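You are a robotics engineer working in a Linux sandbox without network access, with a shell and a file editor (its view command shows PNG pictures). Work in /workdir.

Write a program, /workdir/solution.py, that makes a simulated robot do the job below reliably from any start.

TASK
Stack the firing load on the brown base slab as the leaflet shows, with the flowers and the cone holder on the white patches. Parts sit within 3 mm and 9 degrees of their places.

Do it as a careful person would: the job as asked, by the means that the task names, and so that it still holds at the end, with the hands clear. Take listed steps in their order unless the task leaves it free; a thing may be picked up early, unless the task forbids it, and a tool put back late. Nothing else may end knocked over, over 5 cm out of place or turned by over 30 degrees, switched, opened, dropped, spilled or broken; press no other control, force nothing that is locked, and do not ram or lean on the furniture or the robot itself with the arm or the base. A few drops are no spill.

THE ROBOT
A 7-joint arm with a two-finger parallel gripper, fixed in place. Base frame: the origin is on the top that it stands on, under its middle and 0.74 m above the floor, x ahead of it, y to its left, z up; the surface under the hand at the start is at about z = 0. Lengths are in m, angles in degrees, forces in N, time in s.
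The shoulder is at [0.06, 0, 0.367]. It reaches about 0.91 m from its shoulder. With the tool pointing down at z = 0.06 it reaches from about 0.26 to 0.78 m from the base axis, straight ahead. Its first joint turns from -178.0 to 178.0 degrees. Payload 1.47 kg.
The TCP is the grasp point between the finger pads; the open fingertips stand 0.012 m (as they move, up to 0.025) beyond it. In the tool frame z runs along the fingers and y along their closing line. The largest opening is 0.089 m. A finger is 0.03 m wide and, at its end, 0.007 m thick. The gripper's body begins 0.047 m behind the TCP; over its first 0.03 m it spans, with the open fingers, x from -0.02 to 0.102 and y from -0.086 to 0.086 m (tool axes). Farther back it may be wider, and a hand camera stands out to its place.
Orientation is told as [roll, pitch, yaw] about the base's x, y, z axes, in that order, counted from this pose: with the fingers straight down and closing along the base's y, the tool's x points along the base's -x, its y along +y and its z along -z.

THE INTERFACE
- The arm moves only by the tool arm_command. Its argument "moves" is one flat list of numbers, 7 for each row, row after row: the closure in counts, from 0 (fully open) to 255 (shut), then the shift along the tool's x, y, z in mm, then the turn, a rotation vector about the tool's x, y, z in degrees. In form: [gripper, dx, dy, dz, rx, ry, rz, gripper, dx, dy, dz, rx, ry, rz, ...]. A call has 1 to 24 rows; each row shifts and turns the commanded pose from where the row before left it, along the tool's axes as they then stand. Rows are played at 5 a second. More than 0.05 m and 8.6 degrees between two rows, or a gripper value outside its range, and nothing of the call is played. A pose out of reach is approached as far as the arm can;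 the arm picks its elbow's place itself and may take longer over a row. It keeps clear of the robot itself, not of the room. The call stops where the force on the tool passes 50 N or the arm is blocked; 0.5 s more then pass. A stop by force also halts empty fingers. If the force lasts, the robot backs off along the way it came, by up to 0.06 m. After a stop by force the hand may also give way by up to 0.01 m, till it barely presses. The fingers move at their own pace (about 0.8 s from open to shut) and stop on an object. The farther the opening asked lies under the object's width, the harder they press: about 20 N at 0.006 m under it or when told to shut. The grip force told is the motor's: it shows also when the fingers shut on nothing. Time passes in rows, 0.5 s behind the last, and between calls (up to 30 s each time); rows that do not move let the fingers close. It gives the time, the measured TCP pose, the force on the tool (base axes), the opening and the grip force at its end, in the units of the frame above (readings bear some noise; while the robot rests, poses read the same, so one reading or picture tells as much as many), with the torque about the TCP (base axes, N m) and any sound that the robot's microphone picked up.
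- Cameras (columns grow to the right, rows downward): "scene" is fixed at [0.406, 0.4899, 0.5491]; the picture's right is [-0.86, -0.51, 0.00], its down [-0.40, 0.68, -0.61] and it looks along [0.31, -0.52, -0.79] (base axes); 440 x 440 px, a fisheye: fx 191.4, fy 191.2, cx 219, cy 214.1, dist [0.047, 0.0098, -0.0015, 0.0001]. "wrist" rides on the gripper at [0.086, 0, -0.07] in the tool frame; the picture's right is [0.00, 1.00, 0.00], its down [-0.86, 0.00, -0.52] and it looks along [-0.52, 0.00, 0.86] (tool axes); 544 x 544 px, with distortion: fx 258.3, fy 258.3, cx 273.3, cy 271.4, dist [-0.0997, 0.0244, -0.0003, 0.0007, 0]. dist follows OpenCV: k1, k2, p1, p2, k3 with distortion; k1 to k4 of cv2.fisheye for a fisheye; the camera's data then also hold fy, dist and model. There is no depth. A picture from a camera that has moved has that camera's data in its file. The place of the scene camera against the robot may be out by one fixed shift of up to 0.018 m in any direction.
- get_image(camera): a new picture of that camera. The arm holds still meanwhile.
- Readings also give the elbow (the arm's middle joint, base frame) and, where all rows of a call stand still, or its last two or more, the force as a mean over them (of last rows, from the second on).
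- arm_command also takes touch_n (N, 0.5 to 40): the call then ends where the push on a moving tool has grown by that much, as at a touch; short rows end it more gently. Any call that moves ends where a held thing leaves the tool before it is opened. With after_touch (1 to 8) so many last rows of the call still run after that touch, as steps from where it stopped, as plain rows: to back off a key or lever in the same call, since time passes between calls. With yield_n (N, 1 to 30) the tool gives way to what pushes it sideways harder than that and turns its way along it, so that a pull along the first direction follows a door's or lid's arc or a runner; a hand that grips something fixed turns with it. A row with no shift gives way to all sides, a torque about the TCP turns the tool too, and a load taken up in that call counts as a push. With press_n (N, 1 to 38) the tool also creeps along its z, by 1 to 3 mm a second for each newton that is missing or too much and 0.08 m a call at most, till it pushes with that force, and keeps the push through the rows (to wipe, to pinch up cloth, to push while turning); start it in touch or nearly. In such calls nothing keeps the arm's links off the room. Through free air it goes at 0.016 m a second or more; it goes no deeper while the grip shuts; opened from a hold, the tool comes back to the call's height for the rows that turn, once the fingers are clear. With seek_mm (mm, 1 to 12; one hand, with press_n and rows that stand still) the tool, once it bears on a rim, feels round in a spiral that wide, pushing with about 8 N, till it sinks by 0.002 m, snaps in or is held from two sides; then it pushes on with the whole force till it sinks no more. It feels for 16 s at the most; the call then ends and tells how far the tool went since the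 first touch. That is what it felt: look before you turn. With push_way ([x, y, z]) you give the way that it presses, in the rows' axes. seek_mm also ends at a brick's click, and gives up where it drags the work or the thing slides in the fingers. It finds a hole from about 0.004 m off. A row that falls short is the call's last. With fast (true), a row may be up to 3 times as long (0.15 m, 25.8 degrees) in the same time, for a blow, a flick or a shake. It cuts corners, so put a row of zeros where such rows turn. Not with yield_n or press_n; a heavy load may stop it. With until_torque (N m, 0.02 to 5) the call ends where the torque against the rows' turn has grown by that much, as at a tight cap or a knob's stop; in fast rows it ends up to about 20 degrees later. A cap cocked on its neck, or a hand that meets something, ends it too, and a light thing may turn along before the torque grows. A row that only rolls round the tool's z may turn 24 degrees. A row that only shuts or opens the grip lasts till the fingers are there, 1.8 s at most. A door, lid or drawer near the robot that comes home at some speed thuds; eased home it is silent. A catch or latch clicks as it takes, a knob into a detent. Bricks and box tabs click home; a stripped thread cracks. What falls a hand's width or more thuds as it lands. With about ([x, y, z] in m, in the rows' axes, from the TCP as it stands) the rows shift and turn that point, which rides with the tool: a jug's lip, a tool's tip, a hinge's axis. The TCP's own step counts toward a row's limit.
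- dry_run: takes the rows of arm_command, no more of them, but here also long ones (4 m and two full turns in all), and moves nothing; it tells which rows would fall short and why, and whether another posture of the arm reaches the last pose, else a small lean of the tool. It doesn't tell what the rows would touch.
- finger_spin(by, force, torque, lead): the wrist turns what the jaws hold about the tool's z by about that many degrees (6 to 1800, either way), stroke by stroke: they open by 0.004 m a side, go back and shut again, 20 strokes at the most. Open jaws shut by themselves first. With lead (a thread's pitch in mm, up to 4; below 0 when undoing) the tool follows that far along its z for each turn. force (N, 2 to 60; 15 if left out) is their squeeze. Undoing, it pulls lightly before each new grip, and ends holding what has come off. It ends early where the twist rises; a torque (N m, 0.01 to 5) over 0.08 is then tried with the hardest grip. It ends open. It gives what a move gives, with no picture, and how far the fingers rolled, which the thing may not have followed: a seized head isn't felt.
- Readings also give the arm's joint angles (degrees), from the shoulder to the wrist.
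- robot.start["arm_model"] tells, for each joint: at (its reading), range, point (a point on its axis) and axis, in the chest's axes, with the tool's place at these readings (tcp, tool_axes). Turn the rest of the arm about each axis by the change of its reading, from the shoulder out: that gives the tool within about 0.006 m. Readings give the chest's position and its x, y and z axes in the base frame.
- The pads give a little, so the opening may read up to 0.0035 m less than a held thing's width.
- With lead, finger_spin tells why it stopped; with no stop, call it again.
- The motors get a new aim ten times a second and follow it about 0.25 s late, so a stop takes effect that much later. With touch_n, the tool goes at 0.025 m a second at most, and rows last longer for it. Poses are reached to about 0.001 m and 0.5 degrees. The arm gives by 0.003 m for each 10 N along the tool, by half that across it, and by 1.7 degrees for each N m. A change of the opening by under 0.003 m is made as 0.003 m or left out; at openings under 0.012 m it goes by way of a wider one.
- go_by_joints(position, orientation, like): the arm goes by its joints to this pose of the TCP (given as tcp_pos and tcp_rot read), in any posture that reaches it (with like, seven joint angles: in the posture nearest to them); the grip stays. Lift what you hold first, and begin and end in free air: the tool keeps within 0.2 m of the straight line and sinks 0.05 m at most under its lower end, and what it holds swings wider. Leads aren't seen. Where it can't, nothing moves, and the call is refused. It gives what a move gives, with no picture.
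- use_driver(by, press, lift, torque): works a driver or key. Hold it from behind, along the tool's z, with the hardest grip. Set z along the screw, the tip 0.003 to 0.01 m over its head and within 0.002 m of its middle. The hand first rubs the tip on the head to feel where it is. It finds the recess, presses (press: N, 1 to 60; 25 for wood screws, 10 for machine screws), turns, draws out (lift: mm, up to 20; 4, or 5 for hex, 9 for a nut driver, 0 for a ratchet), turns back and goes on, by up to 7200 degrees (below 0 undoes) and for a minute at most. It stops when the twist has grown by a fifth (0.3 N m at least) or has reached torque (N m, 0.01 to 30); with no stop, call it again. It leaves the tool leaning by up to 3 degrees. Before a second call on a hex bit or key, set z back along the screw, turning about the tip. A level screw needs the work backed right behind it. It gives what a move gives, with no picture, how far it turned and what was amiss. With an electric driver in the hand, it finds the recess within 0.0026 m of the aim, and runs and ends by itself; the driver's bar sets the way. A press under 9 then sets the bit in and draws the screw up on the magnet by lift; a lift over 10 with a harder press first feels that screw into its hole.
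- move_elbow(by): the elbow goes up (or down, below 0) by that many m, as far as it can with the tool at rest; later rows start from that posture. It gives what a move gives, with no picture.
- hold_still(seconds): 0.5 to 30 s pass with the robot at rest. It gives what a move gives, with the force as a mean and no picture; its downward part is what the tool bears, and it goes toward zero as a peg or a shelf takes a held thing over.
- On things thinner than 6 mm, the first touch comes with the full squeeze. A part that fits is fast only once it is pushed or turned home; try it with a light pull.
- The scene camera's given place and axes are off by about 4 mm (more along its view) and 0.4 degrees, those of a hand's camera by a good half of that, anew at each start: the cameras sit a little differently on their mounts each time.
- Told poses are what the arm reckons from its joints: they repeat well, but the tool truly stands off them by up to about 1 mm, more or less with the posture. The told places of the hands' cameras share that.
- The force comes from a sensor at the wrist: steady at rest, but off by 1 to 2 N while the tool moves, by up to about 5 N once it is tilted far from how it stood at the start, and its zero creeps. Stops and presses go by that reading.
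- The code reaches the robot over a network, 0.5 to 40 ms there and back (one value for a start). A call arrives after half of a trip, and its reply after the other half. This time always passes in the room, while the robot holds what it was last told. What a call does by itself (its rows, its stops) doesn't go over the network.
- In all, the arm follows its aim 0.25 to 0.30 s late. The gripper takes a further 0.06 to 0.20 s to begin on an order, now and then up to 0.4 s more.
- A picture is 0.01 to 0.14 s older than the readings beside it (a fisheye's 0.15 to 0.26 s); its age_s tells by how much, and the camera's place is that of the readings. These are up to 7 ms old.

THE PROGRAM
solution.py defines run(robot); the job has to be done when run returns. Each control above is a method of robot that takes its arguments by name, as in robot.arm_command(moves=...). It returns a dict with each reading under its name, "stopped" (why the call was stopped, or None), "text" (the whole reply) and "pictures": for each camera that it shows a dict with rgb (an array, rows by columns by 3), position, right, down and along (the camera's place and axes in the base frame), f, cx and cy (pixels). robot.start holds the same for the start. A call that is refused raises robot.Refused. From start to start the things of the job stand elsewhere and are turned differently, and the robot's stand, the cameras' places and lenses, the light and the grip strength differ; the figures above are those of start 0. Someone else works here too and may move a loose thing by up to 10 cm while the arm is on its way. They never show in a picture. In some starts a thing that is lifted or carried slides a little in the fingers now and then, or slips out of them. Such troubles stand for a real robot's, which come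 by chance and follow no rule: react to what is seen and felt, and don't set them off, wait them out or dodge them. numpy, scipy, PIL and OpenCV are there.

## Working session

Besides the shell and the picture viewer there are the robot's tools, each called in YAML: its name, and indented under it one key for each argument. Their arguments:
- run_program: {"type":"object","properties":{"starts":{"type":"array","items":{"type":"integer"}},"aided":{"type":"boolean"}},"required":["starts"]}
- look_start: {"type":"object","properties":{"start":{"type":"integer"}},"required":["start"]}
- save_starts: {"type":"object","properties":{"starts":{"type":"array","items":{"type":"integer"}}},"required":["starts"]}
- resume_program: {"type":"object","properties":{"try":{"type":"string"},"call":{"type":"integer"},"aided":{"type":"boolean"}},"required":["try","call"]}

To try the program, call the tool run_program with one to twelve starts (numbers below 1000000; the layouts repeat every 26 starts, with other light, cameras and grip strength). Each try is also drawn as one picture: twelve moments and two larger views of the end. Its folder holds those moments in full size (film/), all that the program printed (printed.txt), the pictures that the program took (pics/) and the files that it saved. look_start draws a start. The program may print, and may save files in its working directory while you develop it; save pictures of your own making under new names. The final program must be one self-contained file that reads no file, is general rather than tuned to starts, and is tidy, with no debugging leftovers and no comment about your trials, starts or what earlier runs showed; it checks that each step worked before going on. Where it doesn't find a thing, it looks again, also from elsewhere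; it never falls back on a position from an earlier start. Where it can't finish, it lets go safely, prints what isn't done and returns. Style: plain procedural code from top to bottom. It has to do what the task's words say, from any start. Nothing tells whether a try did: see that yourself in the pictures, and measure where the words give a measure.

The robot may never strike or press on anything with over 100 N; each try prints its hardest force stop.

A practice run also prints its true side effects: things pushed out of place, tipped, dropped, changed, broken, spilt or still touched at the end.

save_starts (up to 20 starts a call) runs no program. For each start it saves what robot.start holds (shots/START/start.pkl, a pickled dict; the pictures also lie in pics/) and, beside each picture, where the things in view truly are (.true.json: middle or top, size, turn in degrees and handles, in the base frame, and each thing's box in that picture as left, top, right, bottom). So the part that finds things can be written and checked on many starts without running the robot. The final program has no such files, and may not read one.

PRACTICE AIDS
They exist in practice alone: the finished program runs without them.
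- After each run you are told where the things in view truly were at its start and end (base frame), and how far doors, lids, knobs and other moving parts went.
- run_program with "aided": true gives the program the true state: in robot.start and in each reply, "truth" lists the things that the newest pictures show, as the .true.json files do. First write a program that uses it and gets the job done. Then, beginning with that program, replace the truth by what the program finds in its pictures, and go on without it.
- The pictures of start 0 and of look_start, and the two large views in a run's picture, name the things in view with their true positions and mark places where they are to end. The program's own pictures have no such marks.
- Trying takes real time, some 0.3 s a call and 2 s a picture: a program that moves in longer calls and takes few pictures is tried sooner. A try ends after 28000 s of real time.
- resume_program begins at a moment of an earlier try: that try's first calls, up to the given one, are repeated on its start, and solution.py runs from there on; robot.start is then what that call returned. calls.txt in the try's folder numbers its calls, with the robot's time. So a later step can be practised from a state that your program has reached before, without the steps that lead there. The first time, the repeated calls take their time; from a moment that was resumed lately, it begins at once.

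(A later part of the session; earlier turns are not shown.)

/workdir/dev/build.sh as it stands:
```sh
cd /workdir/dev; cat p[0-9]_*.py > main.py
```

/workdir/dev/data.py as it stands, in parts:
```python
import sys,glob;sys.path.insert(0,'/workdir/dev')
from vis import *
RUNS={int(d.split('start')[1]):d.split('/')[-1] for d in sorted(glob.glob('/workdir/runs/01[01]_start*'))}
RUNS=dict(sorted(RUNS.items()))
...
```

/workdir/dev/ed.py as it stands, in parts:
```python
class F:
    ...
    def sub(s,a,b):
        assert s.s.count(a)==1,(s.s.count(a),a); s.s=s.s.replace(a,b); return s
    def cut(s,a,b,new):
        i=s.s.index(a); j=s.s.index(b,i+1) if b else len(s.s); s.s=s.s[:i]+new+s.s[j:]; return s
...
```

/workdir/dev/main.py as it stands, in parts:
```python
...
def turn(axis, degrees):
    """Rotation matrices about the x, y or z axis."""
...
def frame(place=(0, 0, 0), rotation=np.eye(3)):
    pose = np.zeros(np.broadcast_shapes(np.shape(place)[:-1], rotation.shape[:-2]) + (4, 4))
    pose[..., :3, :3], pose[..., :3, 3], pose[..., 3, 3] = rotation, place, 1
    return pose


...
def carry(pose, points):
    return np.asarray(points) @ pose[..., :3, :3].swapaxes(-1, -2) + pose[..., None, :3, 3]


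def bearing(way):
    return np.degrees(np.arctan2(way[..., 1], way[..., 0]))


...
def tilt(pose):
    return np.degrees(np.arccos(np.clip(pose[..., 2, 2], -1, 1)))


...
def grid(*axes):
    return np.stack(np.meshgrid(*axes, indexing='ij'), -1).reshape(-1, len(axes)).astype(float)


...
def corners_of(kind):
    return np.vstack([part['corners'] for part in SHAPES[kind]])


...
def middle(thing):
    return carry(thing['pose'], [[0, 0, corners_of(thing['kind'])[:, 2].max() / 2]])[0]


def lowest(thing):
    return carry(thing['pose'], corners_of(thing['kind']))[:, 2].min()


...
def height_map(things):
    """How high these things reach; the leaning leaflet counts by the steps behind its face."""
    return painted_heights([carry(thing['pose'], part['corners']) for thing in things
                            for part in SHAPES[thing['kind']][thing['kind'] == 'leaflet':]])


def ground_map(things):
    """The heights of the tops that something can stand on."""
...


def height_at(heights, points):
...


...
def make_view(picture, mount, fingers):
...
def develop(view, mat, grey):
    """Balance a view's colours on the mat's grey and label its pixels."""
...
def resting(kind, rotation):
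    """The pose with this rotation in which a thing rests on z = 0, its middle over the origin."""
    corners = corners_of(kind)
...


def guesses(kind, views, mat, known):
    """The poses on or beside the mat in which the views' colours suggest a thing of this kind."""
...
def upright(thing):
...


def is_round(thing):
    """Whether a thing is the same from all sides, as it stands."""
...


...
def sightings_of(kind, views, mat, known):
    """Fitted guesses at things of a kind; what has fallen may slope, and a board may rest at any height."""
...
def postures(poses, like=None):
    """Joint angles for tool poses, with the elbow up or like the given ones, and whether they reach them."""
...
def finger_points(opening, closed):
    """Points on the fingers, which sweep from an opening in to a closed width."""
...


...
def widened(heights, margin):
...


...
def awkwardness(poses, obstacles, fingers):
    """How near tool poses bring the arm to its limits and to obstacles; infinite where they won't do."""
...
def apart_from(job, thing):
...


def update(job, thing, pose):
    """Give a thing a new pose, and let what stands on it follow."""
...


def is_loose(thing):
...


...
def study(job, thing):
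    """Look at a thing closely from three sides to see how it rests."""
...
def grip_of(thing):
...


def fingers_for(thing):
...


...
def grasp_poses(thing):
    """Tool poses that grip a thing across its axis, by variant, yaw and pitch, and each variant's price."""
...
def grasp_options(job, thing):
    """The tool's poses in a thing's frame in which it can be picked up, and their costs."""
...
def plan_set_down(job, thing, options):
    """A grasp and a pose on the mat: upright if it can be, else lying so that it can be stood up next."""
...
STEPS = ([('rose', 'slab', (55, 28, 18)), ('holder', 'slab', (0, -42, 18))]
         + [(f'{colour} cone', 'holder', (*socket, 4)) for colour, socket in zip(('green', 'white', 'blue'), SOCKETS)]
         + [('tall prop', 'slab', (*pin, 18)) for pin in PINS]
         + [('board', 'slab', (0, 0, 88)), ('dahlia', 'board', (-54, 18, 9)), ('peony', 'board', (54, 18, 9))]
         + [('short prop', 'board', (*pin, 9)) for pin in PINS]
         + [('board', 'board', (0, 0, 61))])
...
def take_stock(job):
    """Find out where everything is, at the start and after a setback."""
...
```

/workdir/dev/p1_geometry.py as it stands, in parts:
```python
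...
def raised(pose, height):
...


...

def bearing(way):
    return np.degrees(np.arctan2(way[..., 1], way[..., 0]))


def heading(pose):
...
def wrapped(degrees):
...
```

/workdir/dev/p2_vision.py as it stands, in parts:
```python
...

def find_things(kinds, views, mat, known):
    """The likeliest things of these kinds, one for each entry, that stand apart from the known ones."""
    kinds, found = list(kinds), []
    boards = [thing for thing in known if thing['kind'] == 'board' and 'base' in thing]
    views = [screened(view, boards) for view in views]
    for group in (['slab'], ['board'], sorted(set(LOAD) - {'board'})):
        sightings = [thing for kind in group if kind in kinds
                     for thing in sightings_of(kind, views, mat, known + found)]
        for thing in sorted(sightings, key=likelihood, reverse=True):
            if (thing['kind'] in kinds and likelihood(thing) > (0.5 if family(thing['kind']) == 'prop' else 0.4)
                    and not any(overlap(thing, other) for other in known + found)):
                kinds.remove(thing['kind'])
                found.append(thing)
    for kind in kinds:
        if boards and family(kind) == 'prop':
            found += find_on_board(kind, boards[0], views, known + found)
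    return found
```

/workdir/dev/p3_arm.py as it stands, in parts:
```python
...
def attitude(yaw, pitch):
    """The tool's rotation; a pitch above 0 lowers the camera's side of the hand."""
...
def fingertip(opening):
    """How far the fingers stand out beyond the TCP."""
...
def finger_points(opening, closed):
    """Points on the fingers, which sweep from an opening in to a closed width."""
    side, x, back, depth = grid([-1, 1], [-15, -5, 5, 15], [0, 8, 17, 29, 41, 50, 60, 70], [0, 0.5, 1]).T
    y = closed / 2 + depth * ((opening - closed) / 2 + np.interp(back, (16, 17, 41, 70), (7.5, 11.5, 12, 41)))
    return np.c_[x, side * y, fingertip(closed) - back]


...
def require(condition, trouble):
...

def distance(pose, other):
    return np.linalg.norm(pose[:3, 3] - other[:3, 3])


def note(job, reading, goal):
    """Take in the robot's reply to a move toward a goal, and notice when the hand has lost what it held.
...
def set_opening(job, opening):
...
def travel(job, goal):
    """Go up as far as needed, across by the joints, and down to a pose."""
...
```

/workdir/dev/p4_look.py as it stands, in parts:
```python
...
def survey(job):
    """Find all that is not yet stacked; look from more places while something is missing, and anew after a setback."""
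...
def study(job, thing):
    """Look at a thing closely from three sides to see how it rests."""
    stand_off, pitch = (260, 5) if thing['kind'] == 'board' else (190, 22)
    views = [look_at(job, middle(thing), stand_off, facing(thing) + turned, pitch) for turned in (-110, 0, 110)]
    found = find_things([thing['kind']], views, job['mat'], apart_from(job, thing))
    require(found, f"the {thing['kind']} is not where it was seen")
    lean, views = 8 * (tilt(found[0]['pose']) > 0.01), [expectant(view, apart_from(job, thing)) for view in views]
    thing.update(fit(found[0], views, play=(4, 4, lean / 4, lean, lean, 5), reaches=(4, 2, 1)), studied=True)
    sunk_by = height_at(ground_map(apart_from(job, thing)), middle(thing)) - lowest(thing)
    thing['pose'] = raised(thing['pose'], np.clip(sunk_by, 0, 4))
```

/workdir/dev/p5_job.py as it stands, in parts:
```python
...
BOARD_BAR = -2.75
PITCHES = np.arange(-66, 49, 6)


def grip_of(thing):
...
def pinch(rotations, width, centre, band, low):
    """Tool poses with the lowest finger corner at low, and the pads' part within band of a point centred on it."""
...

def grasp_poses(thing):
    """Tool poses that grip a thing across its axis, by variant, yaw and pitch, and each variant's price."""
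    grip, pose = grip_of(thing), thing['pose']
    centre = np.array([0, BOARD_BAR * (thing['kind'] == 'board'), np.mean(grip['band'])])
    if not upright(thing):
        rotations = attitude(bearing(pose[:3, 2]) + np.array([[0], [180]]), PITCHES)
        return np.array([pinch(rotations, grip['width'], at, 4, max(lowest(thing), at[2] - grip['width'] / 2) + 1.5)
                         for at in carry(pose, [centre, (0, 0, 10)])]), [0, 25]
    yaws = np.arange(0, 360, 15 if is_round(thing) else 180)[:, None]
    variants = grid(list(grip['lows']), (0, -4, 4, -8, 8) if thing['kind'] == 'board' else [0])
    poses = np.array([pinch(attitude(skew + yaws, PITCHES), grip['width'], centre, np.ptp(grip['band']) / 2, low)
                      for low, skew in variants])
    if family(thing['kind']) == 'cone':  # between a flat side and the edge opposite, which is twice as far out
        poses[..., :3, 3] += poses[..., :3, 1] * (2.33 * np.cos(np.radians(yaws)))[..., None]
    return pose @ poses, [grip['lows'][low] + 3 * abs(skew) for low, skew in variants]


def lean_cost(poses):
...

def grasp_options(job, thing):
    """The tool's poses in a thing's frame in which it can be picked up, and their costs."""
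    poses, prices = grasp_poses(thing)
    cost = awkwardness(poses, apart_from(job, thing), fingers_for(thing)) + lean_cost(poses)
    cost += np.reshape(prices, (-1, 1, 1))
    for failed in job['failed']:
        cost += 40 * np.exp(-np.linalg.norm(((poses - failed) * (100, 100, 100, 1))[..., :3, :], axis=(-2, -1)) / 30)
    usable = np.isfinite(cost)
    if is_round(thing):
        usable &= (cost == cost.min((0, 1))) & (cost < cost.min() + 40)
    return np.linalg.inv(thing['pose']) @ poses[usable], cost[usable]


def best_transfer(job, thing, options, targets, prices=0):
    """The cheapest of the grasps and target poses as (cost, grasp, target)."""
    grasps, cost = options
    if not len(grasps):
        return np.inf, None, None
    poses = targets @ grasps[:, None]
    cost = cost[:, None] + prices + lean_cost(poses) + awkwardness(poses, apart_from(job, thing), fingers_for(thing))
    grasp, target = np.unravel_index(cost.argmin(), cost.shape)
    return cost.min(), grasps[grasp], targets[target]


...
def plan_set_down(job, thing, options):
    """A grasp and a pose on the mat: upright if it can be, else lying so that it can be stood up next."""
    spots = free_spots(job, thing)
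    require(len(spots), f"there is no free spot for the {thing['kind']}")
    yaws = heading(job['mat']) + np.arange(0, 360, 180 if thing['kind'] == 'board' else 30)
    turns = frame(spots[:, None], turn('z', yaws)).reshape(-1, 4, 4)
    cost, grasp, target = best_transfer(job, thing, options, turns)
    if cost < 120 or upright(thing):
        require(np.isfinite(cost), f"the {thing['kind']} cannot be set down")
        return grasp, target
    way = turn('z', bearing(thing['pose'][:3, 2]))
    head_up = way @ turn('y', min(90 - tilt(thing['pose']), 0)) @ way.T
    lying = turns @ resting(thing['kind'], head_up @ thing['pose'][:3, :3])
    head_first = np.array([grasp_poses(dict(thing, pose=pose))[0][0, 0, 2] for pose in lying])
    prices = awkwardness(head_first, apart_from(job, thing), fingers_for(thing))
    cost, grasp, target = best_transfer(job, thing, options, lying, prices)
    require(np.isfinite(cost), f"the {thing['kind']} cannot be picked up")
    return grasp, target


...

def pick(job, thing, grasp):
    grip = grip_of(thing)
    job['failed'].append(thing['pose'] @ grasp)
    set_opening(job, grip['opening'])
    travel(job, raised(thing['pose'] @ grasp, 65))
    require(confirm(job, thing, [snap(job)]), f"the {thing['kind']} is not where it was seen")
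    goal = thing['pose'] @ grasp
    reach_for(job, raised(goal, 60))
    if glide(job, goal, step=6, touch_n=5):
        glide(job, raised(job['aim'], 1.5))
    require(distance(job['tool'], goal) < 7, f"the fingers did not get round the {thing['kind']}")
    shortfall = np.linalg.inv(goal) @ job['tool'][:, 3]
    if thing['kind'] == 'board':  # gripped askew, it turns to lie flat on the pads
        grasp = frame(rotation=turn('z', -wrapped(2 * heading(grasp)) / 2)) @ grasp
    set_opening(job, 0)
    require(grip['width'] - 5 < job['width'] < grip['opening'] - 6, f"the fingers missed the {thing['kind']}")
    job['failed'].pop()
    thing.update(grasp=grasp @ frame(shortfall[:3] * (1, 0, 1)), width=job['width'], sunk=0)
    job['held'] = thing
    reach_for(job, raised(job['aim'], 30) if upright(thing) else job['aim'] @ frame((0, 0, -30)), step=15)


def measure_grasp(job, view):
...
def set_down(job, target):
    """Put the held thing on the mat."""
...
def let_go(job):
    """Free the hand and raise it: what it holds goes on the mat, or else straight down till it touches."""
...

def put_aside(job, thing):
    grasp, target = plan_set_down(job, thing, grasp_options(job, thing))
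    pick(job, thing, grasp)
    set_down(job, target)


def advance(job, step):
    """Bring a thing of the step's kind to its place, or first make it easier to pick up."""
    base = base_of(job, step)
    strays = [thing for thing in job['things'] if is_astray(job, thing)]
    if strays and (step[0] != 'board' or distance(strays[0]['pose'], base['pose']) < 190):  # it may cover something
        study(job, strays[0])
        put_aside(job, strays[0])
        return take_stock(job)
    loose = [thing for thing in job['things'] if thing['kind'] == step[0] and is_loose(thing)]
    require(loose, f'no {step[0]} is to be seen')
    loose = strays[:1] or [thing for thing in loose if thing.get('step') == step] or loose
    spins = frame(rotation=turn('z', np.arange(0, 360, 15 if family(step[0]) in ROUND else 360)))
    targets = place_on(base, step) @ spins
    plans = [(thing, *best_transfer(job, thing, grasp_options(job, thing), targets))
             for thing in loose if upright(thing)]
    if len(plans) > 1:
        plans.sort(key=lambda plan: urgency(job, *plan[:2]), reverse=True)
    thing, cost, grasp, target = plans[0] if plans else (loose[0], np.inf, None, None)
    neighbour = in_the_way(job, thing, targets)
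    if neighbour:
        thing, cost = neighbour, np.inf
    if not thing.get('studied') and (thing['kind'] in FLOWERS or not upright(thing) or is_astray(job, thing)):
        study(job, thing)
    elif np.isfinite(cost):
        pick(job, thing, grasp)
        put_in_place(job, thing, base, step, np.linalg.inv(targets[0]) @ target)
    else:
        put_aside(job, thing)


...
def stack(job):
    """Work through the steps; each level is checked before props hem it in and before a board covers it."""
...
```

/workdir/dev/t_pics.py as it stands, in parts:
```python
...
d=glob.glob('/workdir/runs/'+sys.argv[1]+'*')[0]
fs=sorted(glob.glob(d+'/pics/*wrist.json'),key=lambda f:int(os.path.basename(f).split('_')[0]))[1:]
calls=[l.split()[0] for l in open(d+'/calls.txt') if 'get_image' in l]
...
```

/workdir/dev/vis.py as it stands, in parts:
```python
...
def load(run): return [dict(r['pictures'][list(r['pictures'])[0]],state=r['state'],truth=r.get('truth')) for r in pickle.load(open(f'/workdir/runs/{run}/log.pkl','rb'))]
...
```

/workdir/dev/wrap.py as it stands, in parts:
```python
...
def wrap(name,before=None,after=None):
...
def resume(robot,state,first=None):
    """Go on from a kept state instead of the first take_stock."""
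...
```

View /tmp/o.png

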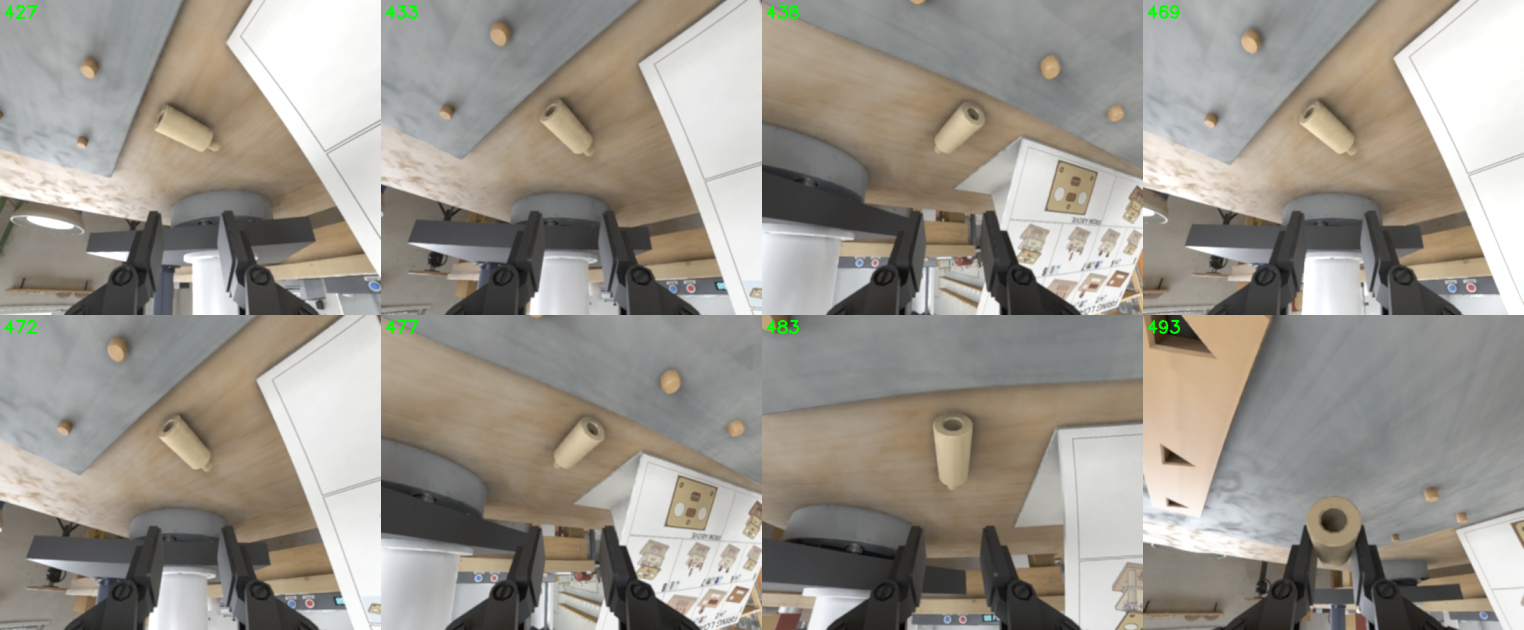

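```bash
cd /workdir/dev && cat > offline.py <<'E'
import sys,json,glob,os,pickle;sys.path.insert(0,'/workdir/dev')
from data import *
import main as m
AX=m.Rotation.from_matrix(np.array([[0,1,0],[-0.857,0,-0.515],[-0.515,0,0.857]]).T).as_matrix()
class Feed:
    """Stands in for the arm: pictures come from a try's folder, in order."""
    def __init__(s,name):
        s.d=glob.glob('/workdir/runs/'+name+'*')[0]
        s.ns=sorted(int(os.path.basename(f).split('_')[0]) for f in glob.glob(s.d+'/pics/*wrist.json'))[1:]; s.i=0; s.w=89
        s.start={'tcp_pos':[0.4,0,0.3]}
        m.travel=m.reach_for=lambda job,goal,**k:job.update(aim=goal,tool=goal)
        m.snap=s.snap; m.look_at=lambda job,*a:s.snap(job)
    def at(s,n,w=38): s.i=s.ns.index(n); s.w=w
    def snap(s,job):
        f=f'{s.d}/pics/{s.ns[s.i]:03d}_wrist.png'; p=json.load(open(f[:-3]+'json')); p['rgb']=cv2.imread(f)[...,::-1].copy()
        v=m.make_view(p,job['mount'],[]); tool=v['told']@np.linalg.inv(m.frame((86,0,-70),AX)); v['n']=s.ns[s.i]; s.i+=1
        v['fingers']=np.split(m.carry(tool,m.finger_points(s.w,s.w)),2)
        return m.develop(v,job['mat'],job['grey']) if job['grey'] is not None else v
def begin(name):
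    F=Feed(name); c=f'/tmp/job_{name}.pkl'
    if os.path.exists(c): job=pickle.load(open(c,'rb'))
    else:
        job=dict(robot=F,held=None,grip=0,grey=None,mount=np.zeros(6),things=[],failed=[],tries=[],setbacks=0,aim=np.eye(4),tool=np.eye(4),width=89)
        m.take_stock(job); job['robot']=None; pickle.dump(job,open(c,'wb'))
    return F,job
def stacked(job,n,skip=()):
    """The job with its first n steps done and only boards left loose."""
    slab=[t for t in job['things'] if t['kind']=='slab'][0]; bases={'slab':slab}; G=[]
    for i,st in enumerate(m.STEPS[:n]):
        g=dict(kind=st[0],pose=bases[st[1]]['pose']@m.frame(st[2]),base=bases[st[1]],step=st); bases.setdefault(st[0],g)
        if i not in skip: G.append(g)
    boards=[t for t in job['things'] if t['kind']=='board']; boards.sort(key=lambda t:-np.hypot(*t['pose'][:2,3]))
    return dict(job,things=[t for t in job['things'] if not m.is_loose(t)]+boards[n>8:][:2-(n>8)]+G)
E
cat > t_2004.py <<'E'
from offline import *
F,job0=begin('044_start2004')
print(job0['mount'])
for first in (427,469):
    job=stacked(job0,13); t=dict([t for t in job0['things'] if t['kind']=='short prop' and not m.upright(t)][0]); job['things'].append(t)
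    F.at(first); m.study(job,t); print(m.middle(t),m.tilt(t['pose']),m.bearing(t['pose'][:3,2]),m.lowest(t),t['support'])
    P,pr=m.grasp_poses(t); c=m.awkwardness(P,m.apart_from(job,t),m.fingers_for(t)); print(c)
    print(m.postures(P.reshape(-1,4,4))[1].reshape(c.shape).astype(int))
    try: g,T=m.plan_set_down(job,t,m.grasp_options(job,t)); print('ok',T[:3,3],m.tilt(T))
    except RuntimeError as e: print(e)
E
time python t_2004.py
```

```text
[-0.2  -0.44  3.43 -0.01  0.34  0.19]
[ 673.27 -542.82   12.67] 90.95896843739693 119.21969490562806 0.0 0.4895833333333333
[[[inf inf inf inf inf inf inf inf inf inf inf inf inf inf inf inf inf inf inf inf]
  [inf inf inf inf inf inf inf inf inf inf inf inf inf inf inf inf inf inf inf inf]]

 [[inf inf inf inf inf inf inf inf inf inf inf inf inf inf inf inf inf inf inf inf]
  [inf inf inf inf inf inf inf inf inf inf inf inf inf inf inf inf inf inf inf inf]]]
[[[1 1 1 1 1 1 1 0 0 0 0 0 0 0 0 0 0 0 0 0]
  [0 0 0 0 0 0 0 0 0 0 0 0 0 0 0 0 1 1 1 1]]

 [[1 1 1 1 0 0 0 0 0 0 0 0 0 0 0 0 0 0 0 0]
  [0 0 0 0 0 0 0 0 0 0 0 0 0 0 0 0 0 0 0 1]]]
the short prop cannot be picked up
[262.77  -2.4   12.68] 90.62606945837432 -140.53862764977526 0.0 0.8762886597938144
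[[[   inf    inf    inf    inf    inf 113.89    inf    inf    inf    inf    inf    inf  35.92  20.82  13.85   6.36   2.      inf    inf    inf]
  [   inf    inf    inf    inf    inf    inf    inf    inf    inf    inf  35.92    inf    inf    inf    inf    inf    inf    inf    inf    inf]]

 [[   inf    inf    inf    inf  83.48    inf    inf    inf    inf    inf    inf  38.68  32.24  20.18  12.7    2.    29.      inf    inf    inf]
  [   inf    inf    inf    inf    inf    inf    inf    inf    inf    inf  37.8   40.67    inf    inf  17.2   46.6  141.18    inf    inf    inf]]]
[[[1 1 1 1 1 1 1 1 1 0 0 0 1 1 1 1 1 1 1 1]
  [1 1 1 1 1 1 1 1 1 1 1 0 0 0 1 1 1 1 1 1]]

 [[1 1 1 1 1 1 1 1 1 0 0 1 1 1 1 1 1 1 1 1]
  [1 1 1 1 1 1 1 1 1 1 1 1 0 0 1 1 1 1 1 1]]]
ok [515.51 115.31  24.5 ] 90.0
real	1m24.904s
user	1m22.956s
sys	0m0.652s
```

```bash
cd /workdir/dev && cat > t_2004b.py <<'E'
from offline import *
F,job0=begin('044_start2004')
ims=[]
for first in (427,469):
    job=stacked(job0,13); F.at(first); V=[F.snap(job) for _ in range(3)]
    G=list(m.guesses('short prop',V,job['mat'],job['things']))
    print(len(G),[ (m.middle(g).round().tolist(),round(float(m.tilt(g['pose']))),round(float(m.bearing(g['pose'][:3,2])))) for g in G if np.linalg.norm(m.middle(g)[:2]-(263,-2))<60])
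    S=m.sightings_of('short prop',V,job['mat'],job['things'])
    for s in sorted(S,key=m.likelihood,reverse=True)[:5]: print('  ',m.middle(s),m.tilt(s['pose']),s['support'],s['in_sight'])
    ims.append(np.hstack([LC[v['labels']][:450] for v in V]))
cv2.imwrite('/tmp/o.png',np.vstack(ims))
E
time python t_2004b.py
```

```text
24 [([260.0, -6.0, 13.0], 90, 44), ([260.0, -6.0, 13.0], 90, -156), ([260.0, -6.0, 13.0], 90, -136), ([260.0, -6.0, 13.0], 90, 24), ([275.0, 4.0, 13.0], 90, 44), ([275.0, 4.0, 13.0], 90, 24), ([243.0, -14.0, 13.0], 90, -156), ([292.0, 13.0, 13.0], 90, 24), ([245.0, -33.0, 13.0], 90, -116), ([277.0, -15.0, 13.0], 90, -96), ([277.0, -15.0, 13.0], 90, -76), ([277.0, -15.0, 13.0], 90, -16), ([278.0, 23.0, 13.0], 90, 64), ([278.0, 23.0, 13.0], 90, 84), ([258.0, 13.0, 13.0], 90, 84), ([258.0, 13.0, 13.0], 90, 164), ([241.0, 5.0, 13.0], 90, 124), ([241.0, 5.0, 13.0], 90, 144), ([294.0, -6.0, 13.0], 90, -36), ([264.0, -32.0, 13.0], 90, -56), ([228.0, -25.0, 13.0], 90, -156), ([226.0, -6.0, 13.0], 90, 164)]
   [ 673.   -542.17   12.5 ] 90.0 0.55 48
   [263.26  -2.01  12.5 ] 90.0 0.5293969849246232 199
   [263.32  -1.93  12.5 ] 90.0 0.5251256281407036 199
   [ 656.29 -503.91   12.5 ] 90.0 0.3446808510638298 47
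   [277.31   9.7   12.5 ] 90.0 0.2752314814814815 216
23 [([260.0, -6.0, 13.0], 90, 44), ([260.0, -6.0, 13.0], 90, -156), ([260.0, -6.0, 13.0], 90, -136), ([260.0, -6.0, 13.0], 90, 24), ([277.0, 2.0, 13.0], 90, 24), ([243.0, -14.0, 13.0], 90, -156), ([280.0, 21.0, 13.0], 90, 64), ([263.0, 13.0, 13.0], 90, 64), ([263.0, 13.0, 13.0], 90, 84), ([295.0, 11.0, 13.0], 90, 24), ([245.0, -33.0, 13.0], 90, -116), ([275.0, -17.0, 13.0], 90, -96), ([275.0, -17.0, 13.0], 90, -76), ([275.0, -17.0, 13.0], 90, -16), ([241.0, 5.0, 13.0], 90, 124), ([241.0, 5.0, 13.0], 90, 144), ([228.0, -25.0, 13.0], 90, -156), ([292.0, -8.0, 13.0], 90, -36), ([264.0, -32.0, 13.0], 90, -76), ([264.0, -32.0, 13.0], 90, -56), ([226.0, -6.0, 13.0], 90, 164)]
   [263.63  -1.92  12.5 ] 90.0 0.55 195
   [263.64  -1.91  12.5 ] 90.0 0.5361538461538462 195
   [ 656.61 -503.93   12.5 ] 90.0 0.3782608695652174 46
   [277.67   9.63  12.5 ] 90.0 0.2571759259259259 216
   [258.92  -5.87  12.5 ] 90.0 0.21850961538461539 208
real	0m4.917s
user	0m4.939s
sys	0m0.128s
```

```bash
cd /workdir/dev && cat > t_mc.py <<'E'
from offline import *
import time
F,job0=begin(sys.argv[1]); kind=sys.argv[2]; n=int(sys.argv[3])
job=stacked(job0,n,skip=(11,) if n==14 else ()); mat=job['mat']; slab=[t for t in job['things'] if t['kind']=='slab'][0]
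H=m.height_map(job['things']); G=m.ground_map(job['things']); rng=np.random.default_rng(1)
def skewed(t,skews,rolls,opening):
    P,_=m.grasp_poses(t); c=m.carry(t['pose'],[(0,0,np.mean(m.grip_of(t)['band'])),(0,0,10)]); best=np.inf
    for s in skews:
        for r in rolls:
            R=m.turn('z',s)@m.Rotation.from_rotvec(np.radians(r)*t['pose'][:3,2]).as_matrix()
            Q=np.array([m.frame(at,R)@m.frame(-at)@p for at,p in zip(c,P)])
            op=opening(s); fp=m.finger_points(op,m.grip_of(t)['width'])
            low=m.carry(Q,fp)[...,2].min(-1); Q[...,2,3]+=np.maximum(m.lowest(t)+1.5-low,0)
            best=min(best,m.awkwardness(Q[:,:,2::2],job['things'],fp).min())
    return best
out=[]
while len(out)<int(sys.argv[4]):
    p=m.carry(slab['pose'],[(rng.uniform(-200,200),rng.uniform(-170,170),0)])[0]; p[2]=m.height_at(G,p)
    t=dict(kind=kind,pose=m.frame(p)@m.resting(kind,m.turn('z',rng.uniform(0,360))@m.turn('x',90 if 'prop' in kind or 'cone' in kind else 75)))
    C=m.carry(t['pose'],m.corners_of(kind)); C=np.r_[C,(C+C[::-1])/2]
    if (C[:,2]<m.height_at(H,C)-0.5).any() or p[2]>13: continue
    a=m.grasp_options(dict(job,things=job['things']+[t]),t)[1].min(initial=np.inf); b=c=d=0
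    if not np.isfinite(a):
        o=m.grip_of(t)['opening']
        b=skewed(t,(-45,-30,-15,15,30,45),(0,),lambda s:o+abs(s)*0.6); c=skewed(t,(0,),(-20,-10,10,20),lambda s:o-6)
        d=skewed(t,(-45,-30,-15,15,30,45),(-15,15),lambda s:o-4+abs(s)*0.6)
        l=np.linalg.inv(slab['pose'])@t['pose']; print(m.middle(dict(t,pose=l))[:2].round(),round(float(m.bearing(l[:3,2]))),np.round([b,c,d]),flush=True)
    out.append((a,b,c,d))
o=np.isfinite(np.array(out)); print('n',len(o),'plain',o[:,0].mean(),'skew',o[:,1].mean(),'roll',o[:,2].mean(),'any',o[:,1:].any(1).mean())
E
(time python t_mc.py 044_start2007 'short prop' 14 120 > /tmp/mc1.txt) 2>&1 | grep real & (python t_mc.py 044_start2004 'peony' 10 80 > /tmp/mc2.txt); wait; cat /tmp/mc1.txt /tmp/mc2.txt
```

```text
real	2m0.662s
[ 88. 114.] -122 [32. 31.  0.]
[-102.   91.] -148 [inf 14.  6.]
[ -5. -98.] -176 [inf inf inf]
[ 42. 104.] 3 [inf 59. inf]
[-186. -106.] 19 [104.  14.   2.]
[-130.   -5.] -88 [inf 59. 59.]
[ 77. 113.] -95 [59. 29.  6.]
[-121.   -8.] -85 [ inf 119.  inf]
[-11. 102.] 8 [inf 59. inf]
[-135.   75.] -82 [inf inf 59.]
[117.  60.] -72 [ 42. 119.  29.]
[174. 137.] 34 [ 2. 10.  2.]
[-172. -139.] 76 [14.  0.  0.]
[-26. 126.] -86 [29. inf  6.]
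[-113.  -51.] -86 [inf inf inf]
[-53. -84.] 176 [inf inf inf]
[ 53. 109.] 112 [ 61. 134.  29.]
[-103.  -70.] 121 [119.  inf  16.]
[-147.   -6.] -95 [59. inf 22.]
[-27. 132.] 77 [inf inf 29.]
[ 145. -120.] 86 [14.  0.  0.]
[120. -57.] -101 [ inf  14. 119.]
[ 85. 126.] -126 [21. 59.  2.]
[117. -38.] 85 [ inf 119. 119.]
[ 42. -97.] 27 [14.  6.  6.]
n 120 plain 0.7916666666666666 skew 0.9 roll 0.9333333333333333 any 0.975
[  5. 153.] -180 [inf 64. inf]
[-68.  98.] -123 [74. 29. 14.]
[-119.  -81.] 38 [inf inf 15.]
[   6. -131.] -7 [2. 0. 2.]
[-123. -142.] 76 [6. 2. 0.]
[-102.   91.] -156 [inf inf 14.]
[-134.  -42.] -118 [inf inf 59.]
[ 35. 115.] 30 [14. 14.  6.]
[-156. -101.] -130 [14. inf 14.]
[189.  93.] 53 [2. 2. 0.]
[ -5. -98.] 176 [inf inf inf]
[ 2. 97.] -126 [74. inf  6.]
[ 42. 104.] -5 [inf inf inf]
[-149.  -94.] -29 [inf 95. 17.]
[-45.  99.] -14 [ inf  inf 122.]
[-85.  96.] -141 [inf inf 74.]
[-153.  -48.] 162 [inf  2. 29.]
[-147.  -39.] -110 [inf inf 59.]
[-155.  -12.] 161 [inf inf 39.]
[-190. -148.] 115 [43. inf  0.]
[-181. -147.] 157 [4. 0. 0.]
[-121.  -87.] -54 [inf inf 14.]
[-130.   -5.] -96 [inf inf inf]
[-136.  -20.] -74 [inf inf 59.]
[-118.  -50.] -36 [inf inf 86.]
[-121.   -8.] -93 [inf inf inf]
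[126. -11.] -133 [ 2. 59.  2.]
[-85. 152.] 114 [inf inf 29.]
[-163.  -99.] 125 [60. 18. 14.]
[-137.  -76.] -80 [inf inf 85.]
[-11. 102.] 0 [inf inf inf]
[ 25. 126.] -161 [14. 21.  6.]
[-158.  -36.] 178 [inf 23.  6.]
n 80 plain 0.5875 skew 0.7375 roll 0.75 any 0.9375
```

```bash
cd /workdir/dev && cat t_slips.py; python t_slips.py 2>&1 | tail -50 | cut -c1-200; ls ../runs | wc -l; grep -h Setback ../runs/0[2-4]*/printed.txt | sort | uniq -c | sort -rn | head -40
```

```text
from runlog import *
import re,os
seen=set(); N=set()
for d in sorted(glob.glob('/workdir/runs/0*')):
    if not os.path.exists(d+'/trace.txt') or not os.path.exists(d+'/log.pkl'): continue
    s=d.split('start')[1]; T=open(d+'/trace.txt').read()
    if T.count('PICK')>12: N.add(s)
    for k in re.finditer(r'\[\d+ p(\d+) \d+s\] ## Setback: the (.*) slipped',T):
        L=pickle.load(open(d+'/log.pkl','rb')); n=int(k[1]); c=[]
        for i in range(n+1,n+7): c+=[(t.get('tilt'),round(t['centre'][2]*1000)) for t in L['truth'].get(i) or [] if kindof(t['name'])==k[2]]
        print(os.path.basename(d),k[2],sorted(set(c),key=str))
print(len(N))
014_start0 holder [(0, 20)]
016_start2 holder [(0, 38)]
017_start2 rose [(0, 30)]
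020_start23 short prop [(90, 122), (90, 25)]
023_start5 peony [(0, 127)]
032_start29 rose [(83, 19)]
032_start29 board [(0, 29), (0, 38)]
032_start30 board [(0, 105), (9, 23)]
032_start33 tall prop [(0, 56), (0, 74)]
037_start42 tall prop [(0, 56), (0, 74)]
041_start42 holder [(0, 20)]
041_start5271 peony [(130, 30)]
043_start1040 holder [(0, 20)]
043_start1051 board [(0, 105), (0, 29)]
043_start5231 board [(0, 105), (0, 29)]
63
128
     15 Setback: the short prop cannot be picked up
     15 Setback: the peony is not where it was seen
     14 Setback: the arm was stopped on its way
     13 Setback: no slab is to be seen
     10 Setback: the hand did not get where it was sent
     10 Setback: the board is not where it was seen
      7 Setback: the short prop cannot be set down
      5 Setback: the mat and the leaflet are not to be seen
      5 Setback: the arm finds no way
      5 Setback: no short prop is to be seen
      4 Setback: the green cone is not where it was seen
      4 Setback: the board slipped out of the fingers
      3 Setback: the tall prop slipped out of the fingers
      3 Setback: the short prop is not where it was seen
      3 Setback: the peony slipped out of the fingers
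      3 Setback: the holder slipped out of the fingers
      3 Setback: no green cone is to be seen
      3 Setback: no board is to be seen
      2 Setback: the holder is not where it was seen
      2 Setback: a prop no longer stands
      1 Setback: there is no clear way for the arm
      1 Setback: the tall prop is not where it was seen
      1 Setback: the short prop slipped out of the fingers
      1 Setback: the rose slipped out of the fingers
      1 Setback: the fingers missed the peony
      1 Setback: the fingers missed the green cone
      1 Setback: the fingers did not get round the holder
      1 Setback: no tall prop is to be seen
      1 Setback: no dahlia is to be seen
```

```bash
cd /workdir/dev && cat ed.py && grep -n "fingers_for\|\['opening'\]" p*.py
```

```text
class F:
    def __init__(s,n): s.n='/workdir/dev/'+n; s.s=open(s.n).read()
    def sub(s,a,b):
        assert s.s.count(a)==1,(s.s.count(a),a); s.s=s.s.replace(a,b); return s
    def cut(s,a,b,new):
        i=s.s.index(a); j=s.s.index(b,i+1) if b else len(s.s); s.s=s.s[:i]+new+s.s[j:]; return s
    def __enter__(s): return s
    def __exit__(s,t,*a):
        if t is None:
            open(s.n,'w').write(s.s); import os; os.system('sh /workdir/dev/build.sh')
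p5_job.py:30:def fingers_for(thing):
p5_job.py:31:    return finger_points(grip_of(thing)['opening'], grip_of(thing)['width'])
p5_job.py:68:    cost = awkwardness(poses, apart_from(job, thing), fingers_for(thing)) + lean_cost(poses)
p5_job.py:84:    cost = cost[:, None] + prices + lean_cost(poses) + awkwardness(poses, apart_from(job, thing), fingers_for(thing))
p5_job.py:137:    prices = awkwardness(head_first, apart_from(job, thing), fingers_for(thing))
p5_job.py:148:    set_opening(job, grip['opening'])
p5_job.py:160:    require(grip['width'] - 5 < job['width'] < grip['opening'] - 6, f"the fingers missed the {thing['kind']}")
p5_job.py:214:    set_opening(job, grip_of(thing)['opening'])
```

```bash
cd /workdir/dev && cat > /tmp/e.py <<'E'
from ed import F
with F('p3_arm.py') as f:
    f.sub("""    return np.c_[x, side * y, fingertip(closed) - back]""",
          """    return np.stack(np.broadcast_arrays(x, side * y, fingertip(closed) - back), -1)""")
with F('p5_job.py') as f:
    f.sub("""PITCHES = np.arange(-66, 49, 6)
""","""PITCHES = np.arange(-66, 49, 6)
SQUARE, ASKEW = [(0, 0)], grid(np.arange(-36, 37, 12), np.arange(-18, 19, 9))  # the hand's skew and roll
""")
    f.sub("""def fingers_for(thing):
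    return finger_points(grip_of(thing)['opening'], grip_of(thing)['width'])
""",'''def opening_for(thing, grasps):
    """The fingers' opening for the approach; it is wider where they come askew to a thing's axis."""
    return grip_of(thing)['opening'] + np.maximum(50 * abs(grasps[..., 2, 1]) - 8, 0)


def fingers_for(thing, grasps=np.eye(4)):
    return finger_points(opening_for(thing, grasps)[..., None], grip_of(thing)['width'])
''')
    f.cut('def grasp_poses(thing):','    yaws = np.arange(0, 360, 15 if','''def fallen_grasp_poses(thing, slants):
    """Tool poses that grip a fallen thing at its band or near its foot, as for grasp_poses."""
    grip, pose, variants = grip_of(thing), thing['pose'], []
    for height, price in ((np.mean(grip['band']), 0), (10, 25)):
        centre = carry(pose, [(0, 0, height)])[0]
        for skew, roll in slants:
            way = turn('z', bearing(pose[:3, 2]) + skew) @ turn('x', roll)
            dip = (opening_for(thing, pose[:3, :3].T @ way) / 2 + 7.5) * abs(way[2, 1])
            low = max(lowest(thing), centre[2] - grip['width'] / 2) + 1.5 + dip
            if low < centre[2] - 2.5 or not roll:
                poses = pinch(way @ attitude(np.array([[0], [180]]), PITCHES), grip['width'], centre, 4, low)
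                variants.append((poses, price + 2 * (abs(skew) + abs(roll))))
    return map(np.array, zip(*variants))


def grasp_poses(thing):
    """Tool poses that grip an upright thing across its axis, by variant, yaw and pitch, and each variant's price."""
    grip, pose = grip_of(thing), thing['pose']
    centre = np.array([0, BOARD_BAR * (thing['kind'] == 'board'), np.mean(grip['band'])])
''')
    f.cut('def grasp_options(job, thing):','def best_transfer','''def grasp_options(job, thing, slants=SQUARE):
    """The tool's poses in a thing's frame in which it can be picked up, and their costs."""
    poses, prices = grasp_poses(thing) if upright(thing) else fallen_grasp_poses(thing, slants)
    grasps = np.linalg.inv(thing['pose']) @ poses
    cost = awkwardness(poses, apart_from(job, thing), fingers_for(thing, grasps.reshape(-1, 4, 4))) + lean_cost(poses)
    cost += np.reshape(prices, (-1, 1, 1))
    for failed in job['failed']:
        cost += 40 * np.exp(-np.linalg.norm(((poses - failed) * (100, 100, 100, 1))[..., :3, :], axis=(-2, -1)) / 30)
    usable = np.isfinite(cost)
    if is_round(thing):
        usable &= (cost == cost.min((0, 1))) & (cost < cost.min() + 40)
    return grasps[usable], cost[usable]


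''')
    f.sub("""    head_first = np.array([grasp_poses(dict(thing, pose=pose))[0][0, 0, 2] for pose in lying])""",
          """    head_first = np.array([fallen_grasp_poses(dict(thing, pose=pose), SQUARE)[0][0, 0, 2] for pose in lying])""")
    f.sub("    return map(np.array, zip(*variants))","    return [np.array(column) for column in zip(*variants)]")
E
PYTHONPATH=. python /tmp/e.py
cat > t_mc.py <<'E'
from offline import *
import time
F,job0=begin(sys.argv[1]); kind=sys.argv[2]; n=int(sys.argv[3]); lean=float(sys.argv[5])
job=stacked(job0,n,skip=(11,) if n==14 else ()); mat=job['mat']; slab=[t for t in job['things'] if t['kind']=='slab'][0]
H=m.height_map(job['things']); G=m.ground_map(job['things']); rng=np.random.default_rng(1)
out=[]
while len(out)<int(sys.argv[4]):
    p=m.carry(slab['pose'],[(rng.uniform(-200,200),rng.uniform(-170,170),0)])[0]; p[2]=m.height_at(G,p)
    t=dict(kind=kind,pose=m.frame(p)@m.resting(kind,m.turn('z',rng.uniform(0,360))@m.turn('x',lean)))
    C=m.carry(t['pose'],m.corners_of(kind)); C=np.r_[C,(C+C[::-1])/2]
    if (C[:,2]<m.height_at(H,C)-0.5).any() or p[2]>13: continue
    J=dict(job,things=job['things']+[t]); a=m.grasp_options(J,t)[1].min(initial=np.inf); b=a
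    if not np.isfinite(a):
        t0=time.time(); g,c=m.grasp_options(J,t,m.ASKEW); b=c.min(initial=np.inf)
        l=np.linalg.inv(slab['pose'])@t['pose']; print(m.middle(dict(t,pose=l))[:2].round(),round(float(m.bearing(l[:3,2]))),np.round(b),len(c),round(time.time()-t0,1),end=' | ',flush=True)
    out.append((a,b))
o=np.isfinite(np.array(out)); print('\nn',len(o),'plain',o[:,0].mean(),'askew',o[:,1].mean())
E
python t_mc.py 044_start2007 'short prop' 14 120 90 > /tmp/mc1.txt & python t_mc.py 044_start2004 'peony' 10 80 75 > /tmp/mc2.txt; wait; python t_mc.py 044_start2007 'short prop' 14 120 0 > /tmp/mc3.txt & python t_mc.py 044_start2004 'peony' 10 80 0 > /tmp/mc4.txt; wait; cat /tmp/mc[1-4].txt
```

```text
[ 88. 114.] -122 73.0 93 0.8 | [-102.   91.] -148 82.0 43 0.8 | [ -5. -98.] -176 inf 0 0.9 | [ 42. 104.] 3 125.0 23 0.8 | [-186. -106.] 19 73.0 66 0.7 | [-130.   -5.] -88 131.0 14 0.8 | [ 77. 113.] -95 103.0 31 0.8 | [-121.   -8.] -85 132.0 9 0.8 | [-11. 102.] 8 125.0 3 0.8 | [-135.   75.] -82 inf 0 0.9 | [117.  60.] -72 165.0 8 0.8 | [174. 137.] 34 57.0 398 0.9 | [-172. -139.] 76 42.0 157 0.8 | [-26. 126.] -86 92.0 11 0.9 | [-113.  -51.] -86 inf 0 0.8 | [-53. -84.] 176 inf 0 0.9 | [ 53. 109.] 112 61.0 14 0.8 | [-103.  -70.] 121 134.0 9 0.8 | [-147.   -6.] -95 145.0 16 0.8 | [-27. 132.] 77 107.0 20 0.9 | [ 145. -120.] 86 44.0 368 0.8 | [120. -57.] -101 116.0 38 0.9 | [ 85. 126.] -126 75.0 65 0.8 | [117. -38.] 85 inf 0 1.0 | [ 42. -97.] 27 81.0 75 0.9 | 
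n 120 plain 0.7916666666666666 askew 0.9583333333333334
[  5. 153.] -180 136.0 22 1.1 | [-68.  98.] -123 86.0 50 0.9 | [-119.  -81.] 38 48.0 22 1.1 | [   6. -131.] -7 42.0 428 1.0 | [-123. -142.] 76 42.0 102 0.9 | [-102.   91.] -156 126.0 6 0.8 | [-134.  -42.] -118 110.0 6 0.9 | [ 35. 115.] 30 63.0 71 0.9 | [-156. -101.] -130 104.0 13 0.9 | [189.  93.] 53 23.0 448 0.9 | [ -5. -98.] 176 inf 0 0.9 | [ 2. 97.] -126 111.0 19 1.1 | [ 42. 104.] -5 inf 0 0.9 | [-149.  -94.] -29 64.0 41 1.0 | [-45.  99.] -14 inf 0 0.9 | [-85.  96.] -141 inf 0 1.0 | [-153.  -48.] 162 35.0 31 0.9 | [-147.  -39.] -110 153.0 3 1.0 | [-155.  -12.] 161 179.0 9 1.0 | [-190. -148.] 115 97.0 32 1.0 | [-181. -147.] 157 50.0 190 0.9 | [-121.  -87.] -54 123.0 3 0.9 | [-130.   -5.] -96 inf 0 1.0 | [-136.  -20.] -74 inf 0 1.0 | [-118.  -50.] -36 124.0 4 1.0 | [-121.   -8.] -93 inf 0 1.1 | [126. -11.] -133 103.0 180 1.0 | [-85. 152.] 114 125.0 12 1.0 | [-163.  -99.] 125 79.0 87 1.0 | [-137.  -76.] -80 119.0 9 1.0 | [-11. 102.] 0 inf 0 1.0 | [ 25. 126.] -161 58.0 49 0.9 | [-158.  -36.] 178 59.0 30 0.9 | 
n 80 plain 0.5875 askew 0.9
[108.   9.] 0 inf 0 0.2 | [ -3. 160.] 0 inf 0 0.2 | [110.  10.] 0 inf 0 0.2 | [ 48. -85.] 0 inf 0 0.2 | [ 46. -85.] 0 inf 0 0.2 | 
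n 120 plain 0.9583333333333334 askew 0.9583333333333334
[  5. 153.] 0 inf 0 0.4 | [-138.    4.] 0 inf 0 0.4 | [-113.  -29.] 0 inf 0 0.4 | [-155.  -12.] 0 inf 0 0.4 | [-121.   -8.] 0 inf 0 0.4 | 
n 80 plain 0.9375 askew 0.9375
```

```bash
cd /workdir/dev && cat > /tmp/e.py <<'E'
from ed import F
with F('p5_job.py') as f:
    f.sub("""    set_opening(job, grip['opening'])
    travel(job, raised(thing['pose'] @ grasp, 65))""","""    set_opening(job, opening_for(thing, grasp))
    travel(job, raised(thing['pose'] @ grasp, 65))""")
    f.sub("""    if thing['kind'] == 'board':  # gripped askew, it turns to lie flat on the pads
        grasp = frame(rotation=turn('z', -wrapped(2 * heading(grasp)) / 2)) @ grasp
""","")
    f.sub("""    job['failed'].pop()
    thing.update(grasp=grasp @ frame(shortfall[:3] * (1, 0, 1)), width=job['width'], sunk=0)
""","""    thing.update(grasp=squared(thing, grasp) @ frame(shortfall[:3] * (1, 0, 1)), width=job['width'], sunk=0)
""")
    f.sub("""job['aim'] @ frame((0, 0, -30)), step=15)
""","""job['aim'] @ frame((0, 0, -30)), step=15)
    job['failed'].pop()
""")
    f.sub("""def pick(job, thing, grasp):
""",'''def squared(thing, grasp):
    """A grasp once the thing, gripped askew, has turned to lie flat on the pads."""
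    across, pivot = grasp[:3, 1] * (thing['kind'] != 'board', 1, 0), grasp[:3, 3] * (0, 0, 1)
    return frame(pivot, Rotation.align_vectors([across], [grasp[:3, 1]])[0].as_matrix()) @ frame(-pivot) @ grasp


def pick(job, thing, grasp):
    """Grip a thing and lift it; till that has worked, the grasp counts as one to avoid."""
''')
    f.cut("def put_aside(job, thing):","def advance",'''def put_aside(job, thing):
    """Move a thing to a free spot; a fallen one is taken askew where the hand has no room otherwise."""
    grasps, cost = grasp_options(job, thing)
    if upright(thing) or (cost < 100).any():
        grasp, target = plan_set_down(job, thing, (grasps, cost))
        pick(job, thing, grasp)
        set_down(job, target)
    else:
        grasps, cost = grasp_options(job, thing, ASKEW)
        require(len(cost), f"the {thing['kind']} cannot be picked up")
        pick(job, thing, grasps[cost.argmin()])
        let_go(job)


''')
with F('p2_vision.py') as f:
    f.sub('''def find_things(kinds, views, mat, known):
    """The likeliest things of these kinds, one for each entry, that stand apart from the known ones."""''',
    '''def find_things(kinds, views, mat, known, near=None):
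    """The likeliest things of these kinds, one for each entry, apart from the known ones and maybe near a pose."""''')
    f.sub("""                     for thing in sightings_of(kind, views, mat, known + found)]""",
          """                     for thing in sightings_of(kind, views, mat, known + found)
                     if near is None or distance(thing['pose'], near) < 160]""")
with F('p3_arm.py') as f:
    f.sub("""def distance(pose, other):
    return np.linalg.norm(pose[:3, 3] - other[:3, 3])


""","")
with F('p1_geometry.py') as f:
    f.sub("""def bearing(way):""","""def distance(pose, other):
    return np.linalg.norm(pose[:3, 3] - other[:3, 3])


def bearing(way):""")
with F('p4_look.py') as f:
    f.sub("job['mat'], apart_from(job, thing))\n    require(found","job['mat'], apart_from(job, thing), thing['pose'])\n    require(found")
E
PYTHONPATH=. python /tmp/e.py; python t_2004.py | grep -v inf | cut -c1-150
cat > t_2007.py <<'E'
from offline import *
F,job0=begin('044_start2007')
job=stacked(job0,14,skip=(11,)); F.at(639); m.survey(job)
for t in job['things']:
    if m.is_loose(t): print(t['kind'],m.middle(t),m.tilt(t['pose']),t['support'])
t=[t for t in job['things'] if m.is_loose(t) and 'prop' in t['kind']][0]
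F.at(672); m.study(job,t); print(m.middle(t),m.tilt(t['pose']),m.bearing(t['pose'][:3,2]),m.lowest(t),t['support'])
print(m.grasp_options(job,t)[1]); g,c=m.grasp_options(job,t,m.ASKEW); print(np.sort(c)[:20])
if len(c): T=t['pose']@g[c.argmin()]; print(T[:3,3],m.heading(T),T[:3,:3],m.opening_for(t,g[c.argmin()]))
job['robot']=None; pickle.dump(job,open('/tmp/state2007.pkl','wb'))
E
python t_2007.py
```

```text
[-0.2  -0.44  3.43 -0.01  0.34  0.19]
[262.66  -2.35  12.7 ] 90.84816291069012 -140.74169341919136 0.0 0.8333333333333334
[[[1 1 1 1 1 1 1 1 1 1 1 1 1 1 1 0 0 0 0 1]
  [1 1 1 1 0 0 0 0 1 1 1 1 1 1 1 1 1 1 1 1]]]
ok [515.49 115.18  24.45] 90.0
[262.77  -2.4   12.68] 90.62606945837432 -140.53862764977526 0.0 0.8762886597938144
[[[1 1 1 1 1 1 1 1 1 1 1 1 0 0 0 0 1 1 1 1]
  [1 1 1 1 1 1 1 0 0 0 0 1 1 1 1 1 1 1 1 1]]]
ok [515.51 115.31  24.5 ] 90.0
board [ 787.33 -100.92   28.5 ] 8.537736462515939e-07 0.9056795131845842
short prop [412.16 -71.09  24.33] 65.97817234318919 0.8524456521739132
[412.54 -71.    28.71] 66.64393335819486 13.205442406986995 3.5417801670682714 0.7229299363057324
[]
[ 42.36  76.25  78.24  84.38  86.34 102.14 104.6  114.06 118.31 123.26 128.31 128.81 128.99 143.99 146.88 153.99 153.99 193.68 195.   212.6 ]
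[411.97 -67.88  50.45] -166.79455759301302 [[ 0.94  0.23  0.24]
 [ 0.26 -0.96 -0.1 ]
 [ 0.21  0.16 -0.97]] 38.0
```

```bash
cd /workdir/dev && cat > /tmp/e.py <<'E'
from ed import F
with F('p4_look.py') as f:
    f.sub("""    sunk_by = height_at(ground_map(apart_from(job, thing)), middle(thing)) - lowest(thing)
    thing['pose'] = raised(thing['pose'], np.clip(sunk_by, 0, 4))""",
"""    corners, ground = carry(thing['pose'], corners_of(thing['kind'])), -widened(-ground_map(apart_from(job, thing)), 6)
    thing['pose'] = raised(thing['pose'], np.clip((height_at(ground, corners) - corners[:, 2]).max(), 0, 4))""")
E
PYTHONPATH=. python /tmp/e.py; python t_2007.py; python t_2004.py | grep "^\[26"
cat > /workdir/solution.py <<'E'
import sys,pickle; sys.path.insert(0,'/workdir/dev'); import wrap
def run(robot):
    state=pickle.load(open('/tmp/state2007.pkl','rb')); state.pop('robot')
    def first(job):
        job.update(grip=146,held=None); wrap.m.let_go(job); wrap.m.take_stock(job)
    wrap.resume(robot,state,first)
E
```

```text
board [ 787.33 -100.92   28.5 ] 8.537736462515939e-07 0.9056795131845842
short prop [412.16 -71.09  24.33] 65.97817234318919 0.8524456521739132
[412.54 -71.    25.17] 66.64393335819486 13.205442406986995 0.0 0.7229299363057324
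[]
[ 77.56  79.56  83.9  101.53 113.39 117.66 123.63 127.96 146.83 146.84 153.99 153.99 167.52 188.34 212.6 ]
[413.49 -66.48  47.48] -190.794557593013 [[ 0.97 -0.18  0.18]
 [-0.15 -0.97 -0.19]
 [ 0.21  0.16 -0.97]] 45.33966996687469
[262.66  -2.35  12.7 ] 90.84816291069012 -140.74169341919136 0.0 0.8333333333333334
[262.77  -2.4   12.68] 90.62606945837432 -140.53862764977526 0.0 0.8762886597938144
```

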